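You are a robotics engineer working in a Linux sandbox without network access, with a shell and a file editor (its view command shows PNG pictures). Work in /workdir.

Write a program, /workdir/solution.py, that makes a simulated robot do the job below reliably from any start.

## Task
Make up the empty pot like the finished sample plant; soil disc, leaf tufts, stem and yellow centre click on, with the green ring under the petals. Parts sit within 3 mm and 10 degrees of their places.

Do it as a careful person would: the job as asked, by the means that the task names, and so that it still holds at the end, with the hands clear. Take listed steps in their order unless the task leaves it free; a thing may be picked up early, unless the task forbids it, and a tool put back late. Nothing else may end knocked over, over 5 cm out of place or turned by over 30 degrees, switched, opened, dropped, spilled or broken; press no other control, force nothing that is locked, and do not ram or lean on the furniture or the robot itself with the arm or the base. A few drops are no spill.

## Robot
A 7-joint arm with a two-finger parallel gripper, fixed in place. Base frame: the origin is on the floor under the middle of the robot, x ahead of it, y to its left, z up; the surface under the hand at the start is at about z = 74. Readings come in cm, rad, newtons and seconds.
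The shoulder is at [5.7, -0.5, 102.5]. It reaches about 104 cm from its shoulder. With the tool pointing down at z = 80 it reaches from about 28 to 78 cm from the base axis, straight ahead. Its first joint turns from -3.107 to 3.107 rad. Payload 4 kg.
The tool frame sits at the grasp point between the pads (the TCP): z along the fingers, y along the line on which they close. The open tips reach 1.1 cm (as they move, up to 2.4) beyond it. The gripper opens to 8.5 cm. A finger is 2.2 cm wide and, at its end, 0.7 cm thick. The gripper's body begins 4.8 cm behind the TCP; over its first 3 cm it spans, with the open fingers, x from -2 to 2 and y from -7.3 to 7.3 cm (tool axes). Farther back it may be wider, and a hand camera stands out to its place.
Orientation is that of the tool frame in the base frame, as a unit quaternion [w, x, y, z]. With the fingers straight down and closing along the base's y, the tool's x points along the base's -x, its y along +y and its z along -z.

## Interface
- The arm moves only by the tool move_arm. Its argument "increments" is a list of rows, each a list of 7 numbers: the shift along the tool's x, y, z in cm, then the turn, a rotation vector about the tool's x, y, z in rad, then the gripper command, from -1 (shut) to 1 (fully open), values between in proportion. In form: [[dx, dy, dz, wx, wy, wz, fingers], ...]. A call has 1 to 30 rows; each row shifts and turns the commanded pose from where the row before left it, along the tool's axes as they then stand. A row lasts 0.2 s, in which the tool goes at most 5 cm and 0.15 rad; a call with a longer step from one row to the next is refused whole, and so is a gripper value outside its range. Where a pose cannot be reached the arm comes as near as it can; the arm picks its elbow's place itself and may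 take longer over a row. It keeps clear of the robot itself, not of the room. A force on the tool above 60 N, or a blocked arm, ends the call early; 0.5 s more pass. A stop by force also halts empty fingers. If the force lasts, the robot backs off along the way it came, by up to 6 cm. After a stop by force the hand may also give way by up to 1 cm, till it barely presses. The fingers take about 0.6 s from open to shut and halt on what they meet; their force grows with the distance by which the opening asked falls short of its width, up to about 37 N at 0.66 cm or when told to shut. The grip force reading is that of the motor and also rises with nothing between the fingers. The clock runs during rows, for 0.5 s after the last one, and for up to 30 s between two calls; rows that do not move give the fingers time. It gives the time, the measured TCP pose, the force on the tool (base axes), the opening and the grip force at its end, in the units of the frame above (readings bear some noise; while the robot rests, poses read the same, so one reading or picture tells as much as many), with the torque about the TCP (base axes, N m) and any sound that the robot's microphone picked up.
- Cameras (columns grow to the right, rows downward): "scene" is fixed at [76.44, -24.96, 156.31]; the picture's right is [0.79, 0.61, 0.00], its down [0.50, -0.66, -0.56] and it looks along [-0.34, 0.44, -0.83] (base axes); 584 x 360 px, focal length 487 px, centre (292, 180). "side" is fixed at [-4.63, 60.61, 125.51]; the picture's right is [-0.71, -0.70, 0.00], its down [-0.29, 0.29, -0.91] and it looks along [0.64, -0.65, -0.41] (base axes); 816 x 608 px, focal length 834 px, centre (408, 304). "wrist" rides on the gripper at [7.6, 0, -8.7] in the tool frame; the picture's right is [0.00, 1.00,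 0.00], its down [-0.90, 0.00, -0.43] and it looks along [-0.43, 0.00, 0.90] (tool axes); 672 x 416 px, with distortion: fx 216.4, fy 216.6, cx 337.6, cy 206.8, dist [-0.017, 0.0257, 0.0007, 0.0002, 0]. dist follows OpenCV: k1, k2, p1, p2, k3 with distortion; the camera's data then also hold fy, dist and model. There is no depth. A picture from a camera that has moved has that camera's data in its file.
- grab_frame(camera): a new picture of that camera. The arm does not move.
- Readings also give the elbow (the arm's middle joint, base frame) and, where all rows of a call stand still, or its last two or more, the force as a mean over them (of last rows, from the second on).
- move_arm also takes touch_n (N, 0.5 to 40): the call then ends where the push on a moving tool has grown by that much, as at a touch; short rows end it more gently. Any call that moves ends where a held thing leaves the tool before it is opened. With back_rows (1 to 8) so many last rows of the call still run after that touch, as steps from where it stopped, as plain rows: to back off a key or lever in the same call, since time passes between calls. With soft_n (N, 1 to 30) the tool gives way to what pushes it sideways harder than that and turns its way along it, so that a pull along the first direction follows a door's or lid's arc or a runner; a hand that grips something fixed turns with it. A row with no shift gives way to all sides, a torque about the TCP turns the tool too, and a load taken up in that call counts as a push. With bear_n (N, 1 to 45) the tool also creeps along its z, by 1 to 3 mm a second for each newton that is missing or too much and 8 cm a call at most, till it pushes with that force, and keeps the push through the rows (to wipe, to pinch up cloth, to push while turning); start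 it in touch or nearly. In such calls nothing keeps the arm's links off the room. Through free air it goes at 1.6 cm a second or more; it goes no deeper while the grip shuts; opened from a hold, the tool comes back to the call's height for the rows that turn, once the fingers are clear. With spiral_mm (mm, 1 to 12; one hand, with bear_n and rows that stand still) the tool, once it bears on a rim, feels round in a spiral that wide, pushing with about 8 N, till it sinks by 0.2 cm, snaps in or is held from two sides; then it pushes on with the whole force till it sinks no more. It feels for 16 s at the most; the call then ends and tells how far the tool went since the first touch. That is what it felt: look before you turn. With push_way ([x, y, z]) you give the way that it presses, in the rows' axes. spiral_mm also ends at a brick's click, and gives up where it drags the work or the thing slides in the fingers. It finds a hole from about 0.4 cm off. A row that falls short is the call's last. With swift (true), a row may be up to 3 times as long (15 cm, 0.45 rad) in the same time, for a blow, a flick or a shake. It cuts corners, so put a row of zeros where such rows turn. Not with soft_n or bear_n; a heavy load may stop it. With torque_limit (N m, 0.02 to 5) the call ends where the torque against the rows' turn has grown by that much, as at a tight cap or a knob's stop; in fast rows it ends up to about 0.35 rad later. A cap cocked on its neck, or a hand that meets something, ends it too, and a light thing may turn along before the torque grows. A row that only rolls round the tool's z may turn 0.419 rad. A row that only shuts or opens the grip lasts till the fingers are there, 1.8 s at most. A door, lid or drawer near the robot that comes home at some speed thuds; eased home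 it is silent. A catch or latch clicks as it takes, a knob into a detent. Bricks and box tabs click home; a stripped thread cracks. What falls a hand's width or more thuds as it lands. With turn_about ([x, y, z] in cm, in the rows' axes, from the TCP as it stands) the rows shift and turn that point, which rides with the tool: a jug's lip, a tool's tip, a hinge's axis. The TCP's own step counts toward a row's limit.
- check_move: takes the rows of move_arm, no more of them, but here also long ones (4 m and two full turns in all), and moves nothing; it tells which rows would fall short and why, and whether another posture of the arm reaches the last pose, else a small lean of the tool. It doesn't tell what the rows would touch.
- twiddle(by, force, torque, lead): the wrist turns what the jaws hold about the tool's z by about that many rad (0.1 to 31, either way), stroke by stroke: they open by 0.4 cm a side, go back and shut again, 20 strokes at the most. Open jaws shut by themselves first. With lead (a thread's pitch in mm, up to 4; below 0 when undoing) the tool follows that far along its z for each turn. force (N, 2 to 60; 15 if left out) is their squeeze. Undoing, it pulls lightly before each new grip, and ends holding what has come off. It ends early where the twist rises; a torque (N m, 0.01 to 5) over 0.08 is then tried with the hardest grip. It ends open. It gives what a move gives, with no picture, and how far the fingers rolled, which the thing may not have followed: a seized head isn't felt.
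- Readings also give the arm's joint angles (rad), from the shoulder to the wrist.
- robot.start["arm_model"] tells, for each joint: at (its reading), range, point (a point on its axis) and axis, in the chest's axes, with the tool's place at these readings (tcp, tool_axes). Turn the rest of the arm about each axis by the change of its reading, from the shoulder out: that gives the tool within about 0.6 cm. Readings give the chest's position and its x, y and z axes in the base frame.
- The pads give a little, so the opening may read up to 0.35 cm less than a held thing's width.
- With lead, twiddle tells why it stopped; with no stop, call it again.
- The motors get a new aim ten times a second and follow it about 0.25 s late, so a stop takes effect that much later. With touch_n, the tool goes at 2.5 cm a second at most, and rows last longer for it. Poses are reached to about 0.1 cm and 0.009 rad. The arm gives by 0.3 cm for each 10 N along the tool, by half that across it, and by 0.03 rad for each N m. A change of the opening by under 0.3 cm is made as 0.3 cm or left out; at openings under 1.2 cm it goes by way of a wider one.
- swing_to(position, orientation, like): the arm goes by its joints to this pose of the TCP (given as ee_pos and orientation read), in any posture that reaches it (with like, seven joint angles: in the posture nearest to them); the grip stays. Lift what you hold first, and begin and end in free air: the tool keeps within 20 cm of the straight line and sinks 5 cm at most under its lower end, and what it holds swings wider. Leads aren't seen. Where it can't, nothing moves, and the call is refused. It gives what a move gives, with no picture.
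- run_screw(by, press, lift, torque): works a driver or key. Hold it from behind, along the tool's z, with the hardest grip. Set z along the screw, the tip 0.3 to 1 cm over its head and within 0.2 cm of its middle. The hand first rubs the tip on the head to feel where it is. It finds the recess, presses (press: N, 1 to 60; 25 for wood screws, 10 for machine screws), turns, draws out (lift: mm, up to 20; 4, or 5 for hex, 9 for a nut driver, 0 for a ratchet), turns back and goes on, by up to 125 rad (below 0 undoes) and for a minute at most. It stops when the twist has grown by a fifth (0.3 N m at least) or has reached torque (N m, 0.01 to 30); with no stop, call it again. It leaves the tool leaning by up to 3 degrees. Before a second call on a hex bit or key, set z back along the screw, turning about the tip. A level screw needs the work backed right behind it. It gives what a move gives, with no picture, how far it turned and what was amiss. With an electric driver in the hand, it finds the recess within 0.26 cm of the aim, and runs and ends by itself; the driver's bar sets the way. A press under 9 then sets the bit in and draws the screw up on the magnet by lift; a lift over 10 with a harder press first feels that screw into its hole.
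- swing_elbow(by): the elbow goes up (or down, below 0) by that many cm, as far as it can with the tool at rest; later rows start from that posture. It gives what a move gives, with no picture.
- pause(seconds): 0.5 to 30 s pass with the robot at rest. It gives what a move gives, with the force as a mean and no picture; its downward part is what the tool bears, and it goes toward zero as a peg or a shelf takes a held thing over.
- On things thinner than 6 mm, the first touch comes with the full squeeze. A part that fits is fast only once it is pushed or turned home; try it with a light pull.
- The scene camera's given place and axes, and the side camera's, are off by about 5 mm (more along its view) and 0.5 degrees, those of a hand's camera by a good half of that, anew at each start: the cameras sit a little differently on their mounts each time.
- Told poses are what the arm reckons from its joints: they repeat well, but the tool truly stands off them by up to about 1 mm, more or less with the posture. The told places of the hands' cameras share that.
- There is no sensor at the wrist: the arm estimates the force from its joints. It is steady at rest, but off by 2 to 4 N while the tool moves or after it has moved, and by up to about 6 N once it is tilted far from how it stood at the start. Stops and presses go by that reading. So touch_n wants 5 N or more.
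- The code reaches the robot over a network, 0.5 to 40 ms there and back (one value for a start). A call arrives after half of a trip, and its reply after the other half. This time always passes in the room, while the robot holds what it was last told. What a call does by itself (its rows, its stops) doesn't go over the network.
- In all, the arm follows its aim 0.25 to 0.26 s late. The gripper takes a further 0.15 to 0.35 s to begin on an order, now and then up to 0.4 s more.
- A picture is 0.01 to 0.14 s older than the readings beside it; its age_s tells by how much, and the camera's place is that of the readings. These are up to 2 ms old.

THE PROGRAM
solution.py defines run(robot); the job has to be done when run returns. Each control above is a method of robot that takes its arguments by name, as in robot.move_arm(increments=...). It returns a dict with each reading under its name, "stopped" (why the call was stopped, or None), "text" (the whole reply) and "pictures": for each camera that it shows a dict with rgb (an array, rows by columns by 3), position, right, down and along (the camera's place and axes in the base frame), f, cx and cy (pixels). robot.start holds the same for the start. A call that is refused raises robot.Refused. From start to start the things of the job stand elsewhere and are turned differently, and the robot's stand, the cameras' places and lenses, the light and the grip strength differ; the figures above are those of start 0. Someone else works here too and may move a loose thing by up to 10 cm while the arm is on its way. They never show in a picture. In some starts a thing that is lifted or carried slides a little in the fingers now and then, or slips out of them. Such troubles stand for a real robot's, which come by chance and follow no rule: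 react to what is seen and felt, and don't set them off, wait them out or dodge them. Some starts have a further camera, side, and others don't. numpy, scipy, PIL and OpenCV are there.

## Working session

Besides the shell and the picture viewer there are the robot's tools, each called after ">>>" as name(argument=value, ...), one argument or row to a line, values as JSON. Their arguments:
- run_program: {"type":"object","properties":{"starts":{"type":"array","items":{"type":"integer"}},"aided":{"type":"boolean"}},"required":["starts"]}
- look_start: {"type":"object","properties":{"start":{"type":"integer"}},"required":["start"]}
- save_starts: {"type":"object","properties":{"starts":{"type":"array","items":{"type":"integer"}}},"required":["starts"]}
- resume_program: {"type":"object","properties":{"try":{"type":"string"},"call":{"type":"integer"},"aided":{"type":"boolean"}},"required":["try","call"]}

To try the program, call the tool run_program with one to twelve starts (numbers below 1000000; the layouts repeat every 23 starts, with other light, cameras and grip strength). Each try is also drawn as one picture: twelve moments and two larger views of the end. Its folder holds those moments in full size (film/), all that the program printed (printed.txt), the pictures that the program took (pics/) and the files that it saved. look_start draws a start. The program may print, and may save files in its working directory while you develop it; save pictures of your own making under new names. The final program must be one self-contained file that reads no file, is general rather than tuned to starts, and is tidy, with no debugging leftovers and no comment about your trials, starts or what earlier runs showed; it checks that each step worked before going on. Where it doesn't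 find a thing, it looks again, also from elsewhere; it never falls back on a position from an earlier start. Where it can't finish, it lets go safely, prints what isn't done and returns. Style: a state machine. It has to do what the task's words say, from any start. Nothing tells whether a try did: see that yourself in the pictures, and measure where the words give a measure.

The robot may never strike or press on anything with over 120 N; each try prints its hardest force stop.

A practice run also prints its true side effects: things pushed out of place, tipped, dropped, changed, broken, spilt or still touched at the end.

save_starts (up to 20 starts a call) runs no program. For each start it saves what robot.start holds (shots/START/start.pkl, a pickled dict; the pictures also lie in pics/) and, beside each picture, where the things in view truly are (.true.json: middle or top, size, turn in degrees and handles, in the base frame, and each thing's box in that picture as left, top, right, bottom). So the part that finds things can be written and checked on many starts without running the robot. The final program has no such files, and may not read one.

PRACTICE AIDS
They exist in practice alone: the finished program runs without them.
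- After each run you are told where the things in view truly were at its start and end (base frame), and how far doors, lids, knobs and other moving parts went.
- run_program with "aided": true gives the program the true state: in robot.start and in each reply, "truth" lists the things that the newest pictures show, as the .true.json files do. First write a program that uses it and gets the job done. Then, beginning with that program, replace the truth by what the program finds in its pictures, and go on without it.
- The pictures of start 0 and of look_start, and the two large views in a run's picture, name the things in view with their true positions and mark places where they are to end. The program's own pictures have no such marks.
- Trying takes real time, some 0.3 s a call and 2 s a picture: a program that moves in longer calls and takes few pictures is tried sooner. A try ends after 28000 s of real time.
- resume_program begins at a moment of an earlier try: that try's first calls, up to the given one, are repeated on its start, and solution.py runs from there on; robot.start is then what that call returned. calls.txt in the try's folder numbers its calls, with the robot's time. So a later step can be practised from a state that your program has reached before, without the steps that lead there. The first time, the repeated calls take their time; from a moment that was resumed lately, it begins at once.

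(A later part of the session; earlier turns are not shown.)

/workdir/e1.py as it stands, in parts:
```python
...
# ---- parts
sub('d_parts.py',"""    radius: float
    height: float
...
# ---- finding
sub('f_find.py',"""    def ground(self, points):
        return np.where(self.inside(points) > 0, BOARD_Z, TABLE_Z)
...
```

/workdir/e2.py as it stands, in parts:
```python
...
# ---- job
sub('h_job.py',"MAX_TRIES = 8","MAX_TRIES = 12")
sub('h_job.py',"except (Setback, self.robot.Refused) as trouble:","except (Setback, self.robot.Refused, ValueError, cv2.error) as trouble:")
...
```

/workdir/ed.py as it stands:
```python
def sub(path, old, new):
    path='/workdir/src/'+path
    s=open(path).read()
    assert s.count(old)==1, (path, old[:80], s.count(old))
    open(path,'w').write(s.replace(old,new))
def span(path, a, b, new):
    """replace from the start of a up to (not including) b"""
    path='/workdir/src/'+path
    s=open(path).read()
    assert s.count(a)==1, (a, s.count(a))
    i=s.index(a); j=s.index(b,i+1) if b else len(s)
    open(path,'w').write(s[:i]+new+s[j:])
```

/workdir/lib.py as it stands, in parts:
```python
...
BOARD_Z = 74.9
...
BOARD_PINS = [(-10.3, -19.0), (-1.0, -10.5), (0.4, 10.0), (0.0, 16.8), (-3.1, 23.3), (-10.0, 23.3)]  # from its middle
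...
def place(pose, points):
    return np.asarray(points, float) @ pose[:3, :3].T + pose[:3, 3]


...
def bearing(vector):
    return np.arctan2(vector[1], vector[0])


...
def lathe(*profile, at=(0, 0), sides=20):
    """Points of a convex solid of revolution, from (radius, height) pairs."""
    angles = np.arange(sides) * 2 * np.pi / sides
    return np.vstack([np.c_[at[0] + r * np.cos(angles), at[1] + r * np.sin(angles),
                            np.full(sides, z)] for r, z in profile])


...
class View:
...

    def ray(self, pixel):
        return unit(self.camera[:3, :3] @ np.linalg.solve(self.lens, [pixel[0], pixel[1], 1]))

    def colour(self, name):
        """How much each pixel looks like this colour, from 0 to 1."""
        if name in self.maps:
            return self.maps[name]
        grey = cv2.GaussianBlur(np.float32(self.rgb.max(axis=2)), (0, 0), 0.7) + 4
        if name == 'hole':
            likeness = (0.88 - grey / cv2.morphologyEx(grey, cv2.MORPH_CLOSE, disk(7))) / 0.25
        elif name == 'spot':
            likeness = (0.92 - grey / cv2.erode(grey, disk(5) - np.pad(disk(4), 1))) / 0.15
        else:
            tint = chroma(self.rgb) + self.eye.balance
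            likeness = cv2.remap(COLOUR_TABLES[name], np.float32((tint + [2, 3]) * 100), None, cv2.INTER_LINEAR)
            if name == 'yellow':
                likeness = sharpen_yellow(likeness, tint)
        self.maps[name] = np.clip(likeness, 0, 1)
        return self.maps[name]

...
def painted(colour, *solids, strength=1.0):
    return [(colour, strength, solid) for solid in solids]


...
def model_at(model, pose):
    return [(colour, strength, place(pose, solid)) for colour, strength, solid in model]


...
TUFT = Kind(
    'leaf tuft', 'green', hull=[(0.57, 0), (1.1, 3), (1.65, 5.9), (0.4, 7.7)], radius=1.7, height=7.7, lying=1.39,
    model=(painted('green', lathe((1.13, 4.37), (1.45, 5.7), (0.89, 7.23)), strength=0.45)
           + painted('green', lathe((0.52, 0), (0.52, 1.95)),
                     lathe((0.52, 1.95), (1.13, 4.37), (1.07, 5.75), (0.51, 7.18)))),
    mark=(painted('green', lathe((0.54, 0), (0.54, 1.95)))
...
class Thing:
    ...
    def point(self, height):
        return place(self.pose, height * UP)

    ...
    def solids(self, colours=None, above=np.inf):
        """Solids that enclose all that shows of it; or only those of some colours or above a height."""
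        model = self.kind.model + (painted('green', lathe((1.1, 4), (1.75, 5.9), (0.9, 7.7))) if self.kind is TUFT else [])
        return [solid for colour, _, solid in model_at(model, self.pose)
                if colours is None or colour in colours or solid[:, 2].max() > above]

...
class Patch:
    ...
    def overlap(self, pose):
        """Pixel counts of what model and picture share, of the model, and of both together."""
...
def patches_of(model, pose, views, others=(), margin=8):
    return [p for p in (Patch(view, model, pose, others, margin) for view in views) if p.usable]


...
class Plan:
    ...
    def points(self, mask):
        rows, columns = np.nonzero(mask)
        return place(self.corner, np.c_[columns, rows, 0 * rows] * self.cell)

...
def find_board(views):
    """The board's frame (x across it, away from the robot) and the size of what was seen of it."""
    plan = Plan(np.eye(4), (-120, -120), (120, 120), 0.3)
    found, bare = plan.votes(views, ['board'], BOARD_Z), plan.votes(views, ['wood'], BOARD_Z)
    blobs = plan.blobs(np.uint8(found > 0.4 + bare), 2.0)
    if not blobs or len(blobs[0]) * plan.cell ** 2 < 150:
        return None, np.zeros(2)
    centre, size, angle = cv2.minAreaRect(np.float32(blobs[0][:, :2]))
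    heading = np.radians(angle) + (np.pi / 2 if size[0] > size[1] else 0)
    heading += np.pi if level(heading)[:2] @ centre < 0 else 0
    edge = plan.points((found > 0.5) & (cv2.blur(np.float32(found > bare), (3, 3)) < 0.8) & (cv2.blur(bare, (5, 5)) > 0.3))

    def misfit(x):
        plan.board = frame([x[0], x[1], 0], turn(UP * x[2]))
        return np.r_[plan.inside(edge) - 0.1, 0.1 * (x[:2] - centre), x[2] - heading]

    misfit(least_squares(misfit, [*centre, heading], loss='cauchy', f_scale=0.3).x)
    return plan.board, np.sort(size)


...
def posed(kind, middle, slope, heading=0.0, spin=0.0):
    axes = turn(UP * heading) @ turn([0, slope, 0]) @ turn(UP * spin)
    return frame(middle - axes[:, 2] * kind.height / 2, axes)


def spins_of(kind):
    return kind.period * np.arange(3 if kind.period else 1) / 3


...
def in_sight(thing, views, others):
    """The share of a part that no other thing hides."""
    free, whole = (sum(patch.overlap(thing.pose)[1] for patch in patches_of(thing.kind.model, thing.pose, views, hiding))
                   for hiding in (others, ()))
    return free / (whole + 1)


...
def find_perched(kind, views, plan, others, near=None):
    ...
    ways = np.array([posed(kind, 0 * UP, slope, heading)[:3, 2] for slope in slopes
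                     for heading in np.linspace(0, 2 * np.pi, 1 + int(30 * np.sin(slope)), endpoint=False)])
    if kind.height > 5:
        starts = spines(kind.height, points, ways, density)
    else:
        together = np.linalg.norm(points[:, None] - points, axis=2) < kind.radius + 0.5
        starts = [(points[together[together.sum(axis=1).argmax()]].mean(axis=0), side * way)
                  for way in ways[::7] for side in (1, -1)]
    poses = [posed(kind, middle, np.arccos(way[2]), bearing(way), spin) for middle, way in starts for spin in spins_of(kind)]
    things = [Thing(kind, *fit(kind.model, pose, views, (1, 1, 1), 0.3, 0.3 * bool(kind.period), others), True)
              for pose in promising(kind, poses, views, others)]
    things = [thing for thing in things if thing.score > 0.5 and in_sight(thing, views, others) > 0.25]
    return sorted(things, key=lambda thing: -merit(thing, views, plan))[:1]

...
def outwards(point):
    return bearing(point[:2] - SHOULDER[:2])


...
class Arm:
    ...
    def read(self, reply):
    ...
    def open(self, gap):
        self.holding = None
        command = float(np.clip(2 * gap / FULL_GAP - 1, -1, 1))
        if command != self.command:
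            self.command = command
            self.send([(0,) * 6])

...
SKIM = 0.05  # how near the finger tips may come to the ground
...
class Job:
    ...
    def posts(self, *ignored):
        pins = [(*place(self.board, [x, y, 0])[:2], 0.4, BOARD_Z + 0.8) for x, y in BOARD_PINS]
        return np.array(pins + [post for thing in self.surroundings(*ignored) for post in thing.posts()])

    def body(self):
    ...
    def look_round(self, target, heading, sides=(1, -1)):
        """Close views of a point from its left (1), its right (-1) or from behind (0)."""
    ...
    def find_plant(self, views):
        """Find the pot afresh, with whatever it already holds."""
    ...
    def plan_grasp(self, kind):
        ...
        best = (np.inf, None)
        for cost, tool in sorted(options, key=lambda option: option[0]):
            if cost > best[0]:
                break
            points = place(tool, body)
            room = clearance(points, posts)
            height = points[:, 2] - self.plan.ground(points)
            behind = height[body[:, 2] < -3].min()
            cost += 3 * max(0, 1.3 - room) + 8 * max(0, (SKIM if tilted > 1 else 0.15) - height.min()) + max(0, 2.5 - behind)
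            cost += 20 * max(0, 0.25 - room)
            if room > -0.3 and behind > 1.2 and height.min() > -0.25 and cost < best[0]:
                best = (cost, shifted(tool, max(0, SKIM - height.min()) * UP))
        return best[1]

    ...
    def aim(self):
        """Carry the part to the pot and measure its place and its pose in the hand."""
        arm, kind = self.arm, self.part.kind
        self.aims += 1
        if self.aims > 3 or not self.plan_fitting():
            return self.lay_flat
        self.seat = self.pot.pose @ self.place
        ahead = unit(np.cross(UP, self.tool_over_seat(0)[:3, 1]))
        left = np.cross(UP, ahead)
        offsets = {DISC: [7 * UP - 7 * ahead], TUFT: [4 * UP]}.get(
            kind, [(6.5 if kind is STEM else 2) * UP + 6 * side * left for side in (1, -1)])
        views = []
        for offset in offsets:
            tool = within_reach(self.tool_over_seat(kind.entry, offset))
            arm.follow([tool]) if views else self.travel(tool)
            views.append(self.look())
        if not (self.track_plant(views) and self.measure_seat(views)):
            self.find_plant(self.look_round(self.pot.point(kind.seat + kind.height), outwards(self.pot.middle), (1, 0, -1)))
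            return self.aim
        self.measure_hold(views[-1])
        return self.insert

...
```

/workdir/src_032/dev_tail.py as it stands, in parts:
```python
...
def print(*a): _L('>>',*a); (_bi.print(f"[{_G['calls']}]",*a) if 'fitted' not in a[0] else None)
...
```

```bash
cd /workdir && cat > /tmp/e.py <<'E'
from ed import *
sub('d_parts.py','''        model = self.kind.model + (painted('green', lathe((1.1, 4), (1.75, 5.9), (0.9, 7.7))) if self.kind is TUFT else [])
        return [solid for colour, _, solid in model_at(model, self.pose)
''','''        leaf_tips = painted('green', lathe((1.1, 4), (1.75, 5.9), (0.9, 7.7))) if self.kind is TUFT else []
        return [solid for colour, _, solid in model_at(self.kind.model + leaf_tips, self.pose)
''')
sub('f_find.py','''    edge = plan.points((found > 0.5) & (cv2.blur(np.float32(found > bare), (3, 3)) < 0.8) & (cv2.blur(bare, (5, 5)) > 0.3))
''','''    border = cv2.blur(np.float32(found > bare), (3, 3)) < 0.8
    edge = plan.points((found > 0.5) & border & (cv2.blur(bare, (5, 5)) > 0.3))
''')
sub('f_find.py','''    free, whole = (sum(patch.overlap(thing.pose)[1] for patch in patches_of(thing.kind.model, thing.pose, views, hiding))
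''','''    model, pose = thing.kind.model, thing.pose
    free, whole = (sum(patch.overlap(pose)[1] for patch in patches_of(model, pose, views, hiding))
''')
sub('f_find.py','''    poses = [posed(kind, middle, np.arccos(way[2]), bearing(way), spin) for middle, way in starts for spin in spins_of(kind)]
''','''    poses = [posed(kind, middle, np.arccos(way[2]), bearing(way), spin)
             for middle, way in starts for spin in spins_of(kind)]
''')
sub('h_job.py','''            cost += 3 * max(0, 1.3 - room) + 8 * max(0, (SKIM if tilted > 1 else 0.15) - height.min()) + max(0, 2.5 - behind)
            cost += 20 * max(0, 0.25 - room)
''','''            cost += 3 * max(0, 1.3 - room) + 20 * max(0, 0.25 - room) + max(0, 2.5 - behind)
            cost += 8 * max(0, (SKIM if tilted > 1 else 0.15) - height.min())
''')
sub('h_job.py','''            self.find_plant(self.look_round(self.pot.point(kind.seat + kind.height), outwards(self.pot.middle), (1, 0, -1)))
''','''            top = self.pot.point(kind.seat + kind.height)
            self.find_plant(self.look_round(top, outwards(top), (1, 0, -1)))
''')
sub('h_job.py','''        pins = [(*place(self.board, [x, y, 0])[:2], 0.4, BOARD_Z + 0.8) for x, y in BOARD_PINS]
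''','''        pins = [(*place(self.board, [x, y, 0])[:2], 0.4, BOARD_Z + 0.8)
                for x, y in BOARD_PINS if self.board is not None]
''')
E
python3 /tmp/e.py && python3 build.py dev && awk 'length>120{print FILENAME":"FNR": "length}' src/[a-z]_*.py
python3 - <<'E'
import ast,re
src=open('/workdir/lib.py').read(); tree=ast.parse(src)
names=set()
for n in ast.walk(tree):
    if isinstance(n,(ast.FunctionDef,ast.ClassDef)): names.add(n.name)
    if isinstance(n,ast.Name) and isinstance(n.ctx,ast.Store): names.add(n.id)
    if isinstance(n,ast.Attribute) and isinstance(n.ctx,ast.Store): names.add(n.attr)
    if isinstance(n,ast.alias): names.add(n.asname or n.name)
print('used once:',[k for k in sorted(names) if len(re.findall(r'\b'+re.escape(k)+r'\b',src))<2])
for f in ast.walk(tree):
    if isinstance(f,ast.FunctionDef):
        st={n.id for n in ast.walk(f) if isinstance(n,ast.Name) and isinstance(n.ctx,ast.Store)}|{a.arg for a in f.args.args}
        ld={n.id for n in ast.walk(f) if isinstance(n,ast.Name) and isinstance(n.ctx,ast.Load)}
        if st-ld-{'_','self'}: print(f.name,st-ld-{'_','self'})
E
cat summ2.py
```

```text
used once: ['ray']
solids {'colours'}
confusing {'colours'}
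"""compact verdict per try: snaps, pops, taps, side force, messages"""
import sys,re,glob
for d in sorted(sum((glob.glob(f"/workdir/runs/{a}"+("" if "start" in a else "*")) for a in sys.argv[1:]),[]),key=lambda d:(d.split('_')[0],int(d.split('start')[1]))):
    st='';part='';taps={};snaps=[];msgs=[];side={};n=0;key=None;call=0;flats=0
    for l in open(d+'/log.txt'):
        m=re.match(r'   #(\d+)',l)
        if m: call=int(m[1])
        if l.startswith('=='):
            st=l.split()[1]
            if st=='lay_flat': msgs.append(f'#{call}:flat')
        elif l.startswith('>>'):
            if 'fitted' in l: n+=1
            elif 'made up' not in l: msgs.append(f'#{call}:'+l[3:].strip())
        elif st=='insert' and ' rel ' in l:
            F=[float(x) for x in re.search(r'F\[(.*?)\]',l)[1].split(',')]
            side[n]=max(side.get(n,0),(F[0]**2+F[1]**2)**.5)
            if 'touch_n' in l: taps[n]=taps.get(n,0)+1
            if 'heard' in l:
                h=l.split('heard: ')[1].strip(); snaps.append(f'{F[2]:.0f}' if h=='snap' else h.upper()+f'#{call}')
        elif 'heard' in l: msgs.append(f'#{call}:{st}:'+l.split('heard: ')[1].strip().upper())
        elif 'Traceback' in l: msgs.append('TRACEBACK')
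    print(d.split('/')[-1],'fitted',n,'taps',' '.join(str(taps.get(k,0)) for k in range(9)),'| snaps',' '.join(snaps),'| side stem %.1f centre %.1f'%(side.get(5,0),side.get(8,0)),'|','; '.join(msgs)[:700])
```

View /workdir/runs/027_start14/film.png

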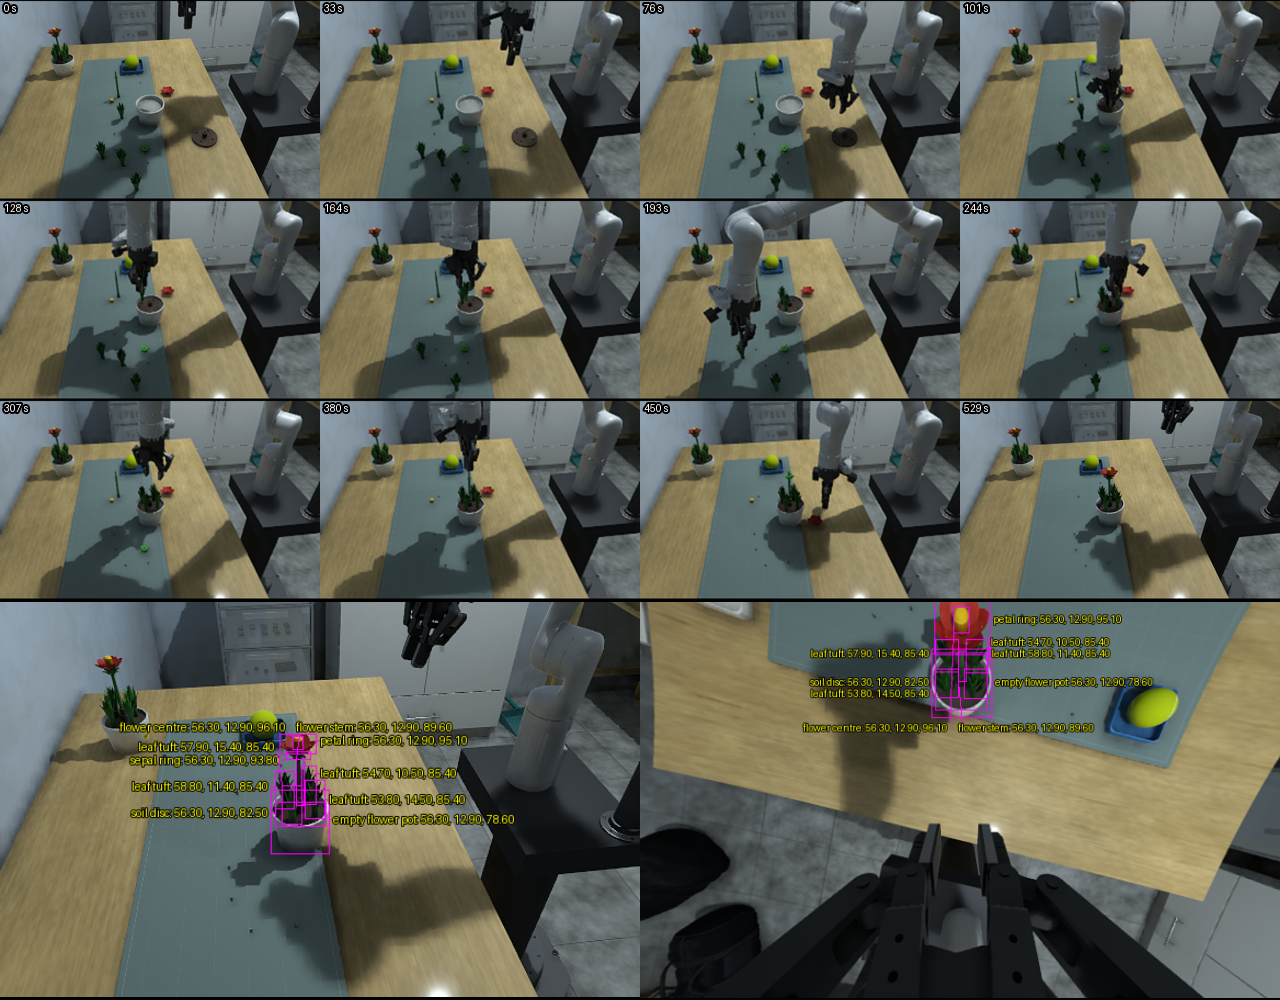

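```bash
cd /workdir && python3 - <<'E'
from ed import *
span('c_vision.py','    def ray(self, pixel):','    def colour(self, name):','')
E
python3 build.py dev && python3 -c "import ast;ast.parse(open('solution.py').read())" && wc -l lib.py
```

```text
1836 lib.py
```

>>> run_program(
  starts=[46,47,48,52,53,55,59,64,65,66,67,68],
  aided=true,
)

```text
start 46: the program ran to its end; ended at 518 s after 359 calls; force stops 0; side effects: none; picture: runs/033_start46/film.png
truly, at the start (base frame, cm): empty flower pot middle [59.4, 4.0, 78.6], turned -90.0 degrees; sepal ring middle [46.4, 7.3, 74.9], turned 94.0 degrees; petal ring middle [46.0, -2.3, 74.8], turned 163.0 degrees; soil disc middle [43.2, 16.5, 75.7], turned -165.0 degrees; leaf tuft middle [73.0, 24.6, 78.7], turned 49.0 degrees; leaf tuft middle [69.6, 14.1, 78.7], turned -178.0 degrees; leaf tuft middle [62.6, 31.1, 78.7], turned -103.0 degrees; leaf tuft middle [58.0, 23.2, 78.7], turned -137.0 degrees; flower stem middle [62.9, -6.5, 81.2], turned -90.0 degrees; flower centre middle [59.6, -3.9, 75.8], turned 41.0 degrees; tennis ball middle [56.4, -27.0, 78.6], turned 90.0 degrees; blue odds dish middle [56.4, -27.0, 76.0], turned -90.0 degrees
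truly, at the end (base frame, cm): empty flower pot middle [59.3, 4.0, 78.6], turned -92.0 degrees; sepal ring middle [59.3, 4.0, 93.8], turned 154.0 degrees; petal ring middle [59.3, 4.0, 95.1], turned -175.0 degrees; soil disc middle [59.3, 4.0, 82.5], turned -179.0 degrees; leaf tuft middle [57.2, 6.0, 85.4], turned 166.0 degrees; leaf tuft middle [61.4, 6.1, 85.4], turned -146.0 degrees; leaf tuft middle [57.3, 1.9, 85.4], turned 93.0 degrees; leaf tuft middle [61.4, 2.0, 85.4], turned 149.0 degrees; flower stem middle [59.3, 4.0, 89.6], turned -67.0 degrees; flower centre middle [59.3, 4.0, 96.1], turned 169.0 degrees; plant kit board middle [63.9, 4.0, 74.8], turned -90.0 degrees
[359] the plant is made up
clock 518.4 calls 359 cpu 35

start 47: the program ran to its end; ended at 559 s after 365 calls; force stops 0; side effects: none; picture: runs/033_start47/film.png
truly, at the start (base frame, cm): empty flower pot middle [64.4, 9.0, 78.6], turned -90.0 degrees; sepal ring middle [51.8, -11.2, 74.5], turned -180.0 degrees; petal ring middle [58.1, -2.7, 75.7], turned 28.0 degrees; soil disc middle [50.2, 23.1, 76.3], turned 155.0 degrees; leaf tuft middle [75.9, 15.0, 78.7], turned 101.0 degrees; leaf tuft middle [75.7, 21.1, 78.7], turned -52.0 degrees; leaf tuft middle [68.1, 38.5, 78.7], turned 27.0 degrees; leaf tuft middle [55.1, 9.0, 78.7], turned -15.0 degrees; flower stem middle [67.9, -1.5, 81.2], turned -90.0 degrees; flower centre middle [68.5, -12.1, 75.8], turned -147.0 degrees; plant kit board middle [68.9, 9.0, 74.8], turned -90.0 degrees
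truly, at the end (base frame, cm): empty flower pot middle [64.4, 9.0, 78.6], turned -89.0 degrees; sepal ring middle [64.4, 8.9, 93.8], turned -173.0 degrees; petal ring middle [64.4, 9.0, 95.1], turned 128.0 degrees; soil disc middle [64.4, 9.0, 82.5], turned -170.0 degrees; leaf tuft middle [66.0, 11.4, 85.4], turned 136.0 degrees; leaf tuft middle [62.7, 6.5, 85.4], turned -35.0 degrees; leaf tuft middle [61.9, 10.6, 85.4], turned 144.0 degrees; leaf tuft middle [66.8, 7.3, 85.4], turned -69.0 degrees; flower stem middle [64.4, 9.0, 89.6], turned -52.0 degrees; flower centre middle [64.4, 9.0, 96.1], turned -123.0 degrees
[143] lay_flat: the part slipped in the fingers
[365] the plant is made up
clock 558.6 calls 365 cpu 53

start 48: the program ran to its end; ended at 428 s after 300 calls; force stops 0; side effects: none; picture: runs/033_start48/film.png
truly, at the start (base frame, cm): empty flower pot middle [9.0, -54.4, 78.6], turned 180.0 degrees; sepal ring middle [-12.5, -43.2, 75.4], turned 24.0 degrees; petal ring middle [5.1, -32.3, 74.8], turned 44.0 degrees; soil disc middle [35.5, -41.2, 76.4], turned 141.0 degrees; leaf tuft middle [22.2, -57.8, 78.7], turned -105.0 degrees; leaf tuft middle [18.2, -68.3, 78.7], turned -98.0 degrees; leaf tuft middle [40.9, -56.9, 78.7], turned 148.0 degrees; leaf tuft middle [17.9, -38.8, 77.8], turned -40.0 degrees; flower stem middle [-1.5, -57.9, 81.2], turned 180.0 degrees; flower centre middle [18.0, -61.1, 75.8], turned -93.0 degrees; tennis ball middle [-22.0, -51.4, 78.6], turned 0.0 degrees; plant kit board middle [9.0, -58.9, 74.8], turned 180.0 degrees; blue odds dish middle [-22.0, -51.4, 76.0], turned 180.0 degrees
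truly, at the end (base frame, cm): empty flower pot middle [9.0, -54.4, 78.6], turned -180.0 degrees; sepal ring middle [9.0, -54.4, 93.8], turned 60.0 degrees; petal ring middle [9.0, -54.4, 95.1], turned 33.0 degrees; soil disc middle [9.0, -54.4, 82.5], turned 93.0 degrees; leaf tuft middle [11.2, -56.4, 85.4], turned -73.0 degrees; leaf tuft middle [7.0, -56.6, 85.4], turned -155.0 degrees; leaf tuft middle [6.8, -52.4, 85.4], turned -14.0 degrees; leaf tuft middle [11.0, -52.2, 85.4], turned 85.0 degrees; flower stem middle [9.0, -54.4, 89.6], turned -147.0 degrees; flower centre middle [9.0, -54.4, 96.1], turned -91.0 degrees; plant kit board middle [9.0, -58.9, 74.8], turned 180.0 degrees
[300] the plant is made up
clock 427.6 calls 300 cpu 36

start 52: the program ran to its end; ended at 513 s after 364 calls; force stops 0; side effects: none; picture: runs/033_start52/film.png
truly, at the start (base frame, cm): empty flower pot middle [50.1, 1.6, 78.3], turned -118.0 degrees; sepal ring middle [45.7, -8.7, 74.5], turned 9.0 degrees; petal ring middle [45.6, -17.6, 74.8], turned -90.0 degrees; soil disc middle [48.9, 19.5, 76.2], turned 123.0 degrees; leaf tuft middle [78.0, -8.3, 78.7], turned 129.0 degrees; leaf tuft middle [76.8, -1.4, 78.7], turned -70.0 degrees; leaf tuft middle [74.5, 21.8, 78.7], turned -117.0 degrees; leaf tuft middle [62.4, 12.7, 78.7], turned -170.0 degrees; flower stem middle [67.9, -11.5, 81.2], turned -90.0 degrees; flower centre middle [65.6, 0.7, 75.8], turned 125.0 degrees; white odds dish middle [63.4, 49.0, 75.1], turned -90.0 degrees
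truly, at the end (base frame, cm): empty flower pot middle [48.0, 1.7, 77.7], turned -115.0 degrees; sepal ring middle [48.0, 1.7, 92.9], turned 73.0 degrees; petal ring middle [48.0, 1.6, 94.2], turned -58.0 degrees; soil disc middle [48.0, 1.7, 81.6], turned 95.0 degrees; leaf tuft middle [46.1, -0.6, 84.5], turned -3.0 degrees; leaf tuft middle [49.8, 3.9, 84.5], turned 7.0 degrees; leaf tuft middle [45.7, 3.5, 84.5], turned 3.0 degrees; leaf tuft middle [50.2, -0.2, 84.5], turned 136.0 degrees; flower stem middle [48.0, 1.7, 88.7], turned -78.0 degrees; flower centre middle [48.0, 1.7, 95.2], turned 127.0 degrees
[364] the plant is made up
clock 513.2 calls 364 cpu 34

start 53: the program ran to its end; ended at 783 s after 522 calls; force stops 0; side effects: none; picture: runs/033_start53/film.png
truly, at the start (base frame, cm): empty flower pot middle [63.9, 3.3, 78.6], turned 6.0 degrees; sepal ring middle [55.7, -18.4, 74.9], turned -91.0 degrees; petal ring middle [58.3, -6.9, 75.7], turned -5.0 degrees; soil disc middle [59.0, 35.2, 76.6], turned -140.0 degrees; leaf tuft middle [77.5, -11.7, 78.7], turned -87.0 degrees; leaf tuft middle [75.1, 1.1, 78.7], turned -61.0 degrees; leaf tuft middle [76.2, 34.3, 78.7], turned -151.0 degrees; leaf tuft middle [69.0, 26.3, 78.7], turned -7.0 degrees; flower stem middle [72.3, -7.1, 81.2], turned -91.0 degrees; flower centre middle [76.9, -3.9, 75.8], turned 92.0 degrees
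truly, at the end (base frame, cm): empty flower pot middle [63.9, 3.3, 78.6], turned 8.0 degrees; sepal ring middle [63.9, 3.3, 93.8], turned -32.0 degrees; petal ring middle [63.9, 3.4, 95.1], turned 120.0 degrees; soil disc middle [63.9, 3.3, 82.5], turned -176.0 degrees; leaf tuft middle [66.1, 1.4, 85.4], turned -113.0 degrees; leaf tuft middle [65.8, 5.5, 85.4], turned -27.0 degrees; leaf tuft middle [61.6, 5.2, 85.4], turned -38.0 degrees; leaf tuft middle [61.9, 1.1, 85.4], turned -39.0 degrees; flower stem middle [63.9, 3.3, 89.6], turned -81.0 degrees; flower centre middle [63.9, 3.3, 96.1], turned 107.0 degrees
[187] the leaf tuft did not go in
[213] the leaf tuft did not go in
[220] the leaf tuft did not go in
[229] the leaf tuft did not go in
[291] lay_flat: the part slipped in the fingers
[522] the plant is made up
clock 782.7 calls 522 cpu 58

start 55: the program ran to its end; ended at 467 s after 327 calls; force stops 0; side effects: none; picture: runs/033_start55/film.png
truly, at the start (base frame, cm): empty flower pot middle [61.6, 5.4, 78.6], turned -142.0 degrees; sepal ring middle [65.8, -24.4, 75.4], turned 27.0 degrees; petal ring middle [50.9, -16.1, 74.8], turned 32.0 degrees; soil disc middle [59.6, 30.8, 76.6], turned 1.0 degrees; leaf tuft middle [79.7, -5.0, 78.7], turned 38.0 degrees; leaf tuft middle [77.5, 17.2, 78.7], turned 180.0 degrees; leaf tuft middle [71.4, 27.3, 78.7], turned 97.0 degrees; leaf tuft middle [43.8, 16.7, 77.8], turned -14.0 degrees; flower stem middle [72.9, -11.5, 81.2], turned -90.0 degrees; flower centre middle [78.4, 7.8, 75.8], turned 59.0 degrees; tennis ball middle [66.4, -32.0, 78.6], turned 90.0 degrees; blue odds dish middle [66.4, -32.0, 76.0], turned -90.0 degrees; plant kit board middle [73.9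, -1.0, 74.8], turned -90.0 degrees
truly, at the end (base frame, cm): empty flower pot middle [61.6, 5.4, 78.6], turned -142.0 degrees; sepal ring middle [61.7, 5.5, 93.8], turned 121.0 degrees; petal ring middle [61.7, 5.4, 95.1], turned 66.0 degrees; soil disc middle [61.6, 5.4, 82.5], turned 5.0 degrees; leaf tuft middle [63.9, 3.5, 85.4], turned -5.0 degrees; leaf tuft middle [63.6, 7.7, 85.4], turned -144.0 degrees; leaf tuft middle [59.7, 3.2, 85.4], turned -61.0 degrees; leaf tuft middle [59.4, 7.3, 85.4], turned 96.0 degrees; flower stem middle [61.6, 5.4, 89.6], turned -77.0 degrees; flower centre middle [61.6, 5.4, 96.1], turned 64.0 degrees
[327] the plant is made up
clock 467.3 calls 327 cpu 34

start 59: the program ran to its end; ended at 494 s after 367 calls; force stops 0; side effects: none; picture: runs/033_start59/film.png
truly, at the start (base frame, cm): empty flower pot middle [61.5, 14.4, 78.6], turned -102.0 degrees; sepal ring middle [54.6, 2.9, 75.4], turned 50.0 degrees; petal ring middle [46.6, 0.9, 74.8], turned -109.0 degrees; soil disc middle [61.8, 29.7, 76.6], turned 137.0 degrees; leaf tuft middle [74.7, 23.1, 78.7], turned -66.0 degrees; leaf tuft middle [74.1, 12.2, 78.7], turned 152.0 degrees; leaf tuft middle [70.8, 41.2, 78.7], turned -142.0 degrees; leaf tuft middle [55.5, 40.3, 78.7], turned 3.0 degrees; flower stem middle [67.9, 3.5, 81.2], turned -90.0 degrees; flower centre middle [75.3, -5.9, 75.8], turned -64.0 degrees; plant kit board middle [68.9, 14.0, 74.8], turned -90.0 degrees
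truly, at the end (base frame, cm): empty flower pot middle [61.5, 14.4, 78.6], turned -102.0 degrees; sepal ring middle [61.6, 14.4, 93.8], turned 64.0 degrees; petal ring middle [61.5, 14.4, 95.1], turned -106.0 degrees; soil disc middle [61.5, 14.4, 82.5], turned 104.0 degrees; leaf tuft middle [63.0, 17.0, 85.4], turned -16.0 degrees; leaf tuft middle [64.0, 12.9, 85.4], turned 107.0 degrees; leaf tuft middle [60.0, 11.9, 85.4], turned 66.0 degrees; leaf tuft middle [59.0, 16.0, 85.4], turned 107.0 degrees; flower stem middle [61.5, 14.4, 89.6], turned -73.0 degrees; flower centre middle [61.5, 14.4, 96.1], turned -50.0 degrees
[367] the plant is made up
clock 494.5 calls 367 cpu 34

start 64: the program ran to its end; ended at 427 s after 301 calls; force stops 0; side effects: none; picture: runs/033_start64/film.png
truly, at the start (base frame, cm): empty flower pot middle [44.4, -2.9, 78.2], turned -140.0 degrees; sepal ring middle [56.4, -17.0, 75.4], turned 127.0 degrees; petal ring middle [44.0, -20.5, 74.8], turned 113.0 degrees; soil disc middle [49.9, 17.8, 76.6], turned -160.0 degrees; leaf tuft middle [65.5, 24.6, 78.7], turned -150.0 degrees; leaf tuft middle [71.6, 7.5, 78.7], turned 166.0 degrees; leaf tuft middle [59.8, 29.8, 78.7], turned -86.0 degrees; leaf tuft middle [58.2, 5.2, 78.7], turned -144.0 degrees; flower stem middle [62.9, -6.5, 81.2], turned -90.0 degrees; flower centre middle [66.6, -8.8, 75.8], turned 85.0 degrees; tennis ball middle [56.4, -27.0, 78.6], turned 90.0 degrees; plant kit board middle [63.9, 4.0, 74.8], turned -90.0 degrees; blue odds dish middle [56.4, -27.0, 76.0], turned -90.0 degrees
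truly, at the end (base frame, cm): empty flower pot middle [42.6, -2.6, 77.7], turned -143.0 degrees; sepal ring middle [42.7, -2.5, 92.9], turned 168.0 degrees; petal ring middle [42.7, -2.5, 94.2], turned 116.0 degrees; soil disc middle [42.6, -2.6, 81.6], turned 174.0 degrees; leaf tuft middle [40.4, -4.4, 84.5], turned 54.0 degrees; leaf tuft middle [44.9, -0.7, 84.5], turned -153.0 degrees; leaf tuft middle [40.8, -0.3, 84.5], turned 15.0 degrees; leaf tuft middle [44.5, -4.8, 84.5], turned 165.0 degrees; flower stem middle [42.6, -2.6, 88.7], turned -95.0 degrees; flower centre middle [42.6, -2.6, 95.2], turned 95.0 degrees; tennis ball middle [56.4, -27.0, 78.6], turned 90.0 degrees; plant kit board middle [63.9, 4.0, 74.8], turned -90.0 degrees
[301] the plant is made up
clock 426.7 calls 301 cpu 32

start 65: the program ran to its end; ended at 474 s after 345 calls; force stops 0; side effects: none; picture: runs/033_start65/film.png
truly, at the start (base frame, cm): empty flower pot middle [50.3, 20.5, 78.3], turned 11.0 degrees; sepal ring middle [47.2, 31.0, 74.5], turned -25.0 degrees; petal ring middle [57.6, 2.3, 75.7], turned -90.0 degrees; soil disc middle [45.5, 4.7, 75.7], turned 26.0 degrees; leaf tuft middle [76.4, -0.1, 78.7], turned 90.0 degrees; leaf tuft middle [65.9, 23.5, 78.7], turned 104.0 degrees; leaf tuft middle [68.1, 38.4, 78.7], turned -161.0 degrees; leaf tuft middle [41.1, 30.4, 77.8], turned 48.0 degrees; flower stem middle [67.9, 2.6, 81.2], turned -90.0 degrees; flower centre middle [67.3, 14.2, 75.8], turned -151.0 degrees; plant kit board middle [68.9, 13.1, 74.8], turned -90.0 degrees; tennis ball middle [61.5, -17.9, 78.6], turned 90.0 degrees
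truly, at the end (base frame, cm): empty flower pot middle [47.9, 20.1, 77.7], turned 13.0 degrees; sepal ring middle [48.0, 20.1, 92.9], turned -60.0 degrees; petal ring middle [48.0, 20.1, 94.2], turned -93.0 degrees; soil disc middle [47.9, 20.1, 81.6], turned 28.0 degrees; leaf tuft middle [45.1, 21.0, 84.5], turned -106.0 degrees; leaf tuft middle [48.8, 22.9, 84.5], turned 162.0 degrees; leaf tuft middle [47.1, 17.3, 84.5], turned 63.0 degrees; leaf tuft middle [50.8, 19.3, 84.5], turned -15.0 degrees; flower stem middle [47.9, 20.1, 88.7], turned -65.0 degrees; flower centre middle [47.9, 20.1, 95.2], turned -141.0 degrees
[345] the plant is made up
clock 474.4 calls 345 cpu 34

start 66: the program ran to its end; ended at 517 s after 352 calls; force stops 0; side effects: none; picture: runs/033_start66/film.png
truly, at the start (base frame, cm): empty flower pot middle [45.4, 1.8, 77.7], turned -158.0 degrees; sepal ring middle [61.9, 5.9, 75.4], turned 27.0 degrees; petal ring middle [47.0, -10.0, 74.8], turned -60.0 degrees; soil disc middle [50.3, 17.5, 76.3], turned -154.0 degrees; leaf tuft middle [75.8, 0.5, 78.7], turned 110.0 degrees; leaf tuft middle [77.2, 10.3, 78.7], turned 165.0 degrees; leaf tuft middle [71.6, 39.0, 78.7], turned 125.0 degrees; leaf tuft middle [62.7, 33.0, 78.7], turned 113.0 degrees; flower stem middle [68.4, -1.7, 81.2], turned -89.0 degrees; flower centre middle [67.2, -12.1, 75.8], turned -143.0 degrees
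truly, at the end (base frame, cm): empty flower pot middle [45.9, 1.6, 77.7], turned -162.0 degrees; sepal ring middle [45.9, 1.6, 92.9], turned 31.0 degrees; petal ring middle [45.8, 1.5, 94.2], turned 3.0 degrees; soil disc middle [45.9, 1.6, 81.6], turned -178.0 degrees; leaf tuft middle [48.0, -0.5, 84.5], turned 67.0 degrees; leaf tuft middle [47.9, 3.7, 84.5], turned -173.0 degrees; leaf tuft middle [43.9, -0.6, 84.5], turned -39.0 degrees; leaf tuft middle [43.7, 3.6, 84.5], turned -141.0 degrees; flower stem middle [45.9, 1.6, 88.7], turned -88.0 degrees; flower centre middle [45.9, 1.6, 95.2], turned -155.0 degrees
[352] the plant is made up
clock 517.4 calls 352 cpu 33

start 67: the program ran to its end; ended at 450 s after 317 calls; force stops 0; side effects: none; picture: runs/033_start67/film.png
truly, at the start (base frame, cm): empty flower pot middle [45.6, 3.1, 78.5], turned -29.0 degrees; sepal ring middle [58.4, 16.0, 75.4], turned -56.0 degrees; petal ring middle [46.9, -8.1, 75.7], turned 74.0 degrees; soil disc middle [35.7, 17.2, 75.7], turned -98.0 degrees; leaf tuft middle [61.7, 3.7, 78.7], turned 24.0 degrees; leaf tuft middle [69.3, 19.1, 78.7], turned -111.0 degrees; leaf tuft middle [66.9, 32.2, 78.7], turned 65.0 degrees; leaf tuft middle [48.8, 34.8, 78.7], turned 160.0 degrees; flower stem middle [61.5, -7.6, 81.2], turned -92.0 degrees; flower centre middle [60.9, -4.2, 75.8], turned -77.0 degrees; plant kit board middle [62.8, 2.8, 74.8], turned -92.0 degrees; tennis ball middle [54.4, -27.9, 78.6], turned 88.0 degrees
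truly, at the end (base frame, cm): empty flower pot middle [41.9, 3.5, 77.7], turned -24.0 degrees; sepal ring middle [41.9, 3.5, 92.9], turned -64.0 degrees; petal ring middle [41.9, 3.5, 94.2], turned 124.0 degrees; soil disc middle [41.9, 3.5, 81.6], turned -85.0 degrees; leaf tuft middle [43.7, 5.8, 84.5], turned 74.0 degrees; leaf tuft middle [44.1, 1.6, 84.5], turned -165.0 degrees; leaf tuft middle [39.6, 5.4, 84.5], turned 176.0 degrees; leaf tuft middle [40.0, 1.3, 84.5], turned -17.0 degrees; flower stem middle [41.9, 3.5, 88.7], turned -77.0 degrees; flower centre middle [41.9, 3.5, 95.2], turned -27.0 degrees; plant kit board middle [62.8, 2.8, 74.8], turned -92.0 degrees
[317] the plant is made up
clock 450.1 calls 317 cpu 36

start 68: the program ran to its end; ended at 441 s after 310 calls; force stops 0; side effects: none; picture: runs/033_start68/film.png
truly, at the start (base frame, cm): empty flower pot middle [63.1, -13.8, 78.6], turned -5.0 degrees; sepal ring middle [62.0, -21.9, 75.4], turned 93.0 degrees; petal ring middle [57.4, -3.7, 75.7], turned 81.0 degrees; soil disc middle [53.9, 11.4, 76.3], turned 139.0 degrees; leaf tuft middle [73.0, -19.7, 78.7], turned 82.0 degrees; leaf tuft middle [78.0, -7.7, 78.7], turned -90.0 degrees; leaf tuft middle [73.2, 17.6, 78.7], turned -61.0 degrees; leaf tuft middle [63.6, 28.0, 78.7], turned 81.0 degrees; flower stem middle [71.1, -15.7, 81.2], turned -91.0 degrees; flower centre middle [80.3, -14.8, 75.8], turned 105.0 degrees; tennis ball middle [64.1, -36.0, 78.6], turned 89.0 degrees; blue odds dish middle [64.1, -36.0, 76.0], turned -91.0 degrees
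truly, at the end (base frame, cm): empty flower pot middle [63.1, -13.8, 78.6], turned -6.0 degrees; sepal ring middle [63.2, -13.7, 93.8], turned 115.0 degrees; petal ring middle [63.2, -13.8, 95.1], turned -14.0 degrees; soil disc middle [63.1, -13.8, 82.5], turned 163.0 degrees; leaf tuft middle [65.7, -12.4, 85.4], turned 171.0 degrees; leaf tuft middle [64.5, -16.4, 85.4], turned -158.0 degrees; leaf tuft middle [61.7, -11.2, 85.4], turned 44.0 degrees; leaf tuft middle [60.5, -15.2, 85.4], turned -101.0 degrees; flower stem middle [63.1, -13.8, 89.6], turned -99.0 degrees; flower centre middle [63.1, -13.8, 96.1], turned 108.0 degrees
[310] the plant is made up
clock 440.9 calls 310 cpu 32
```

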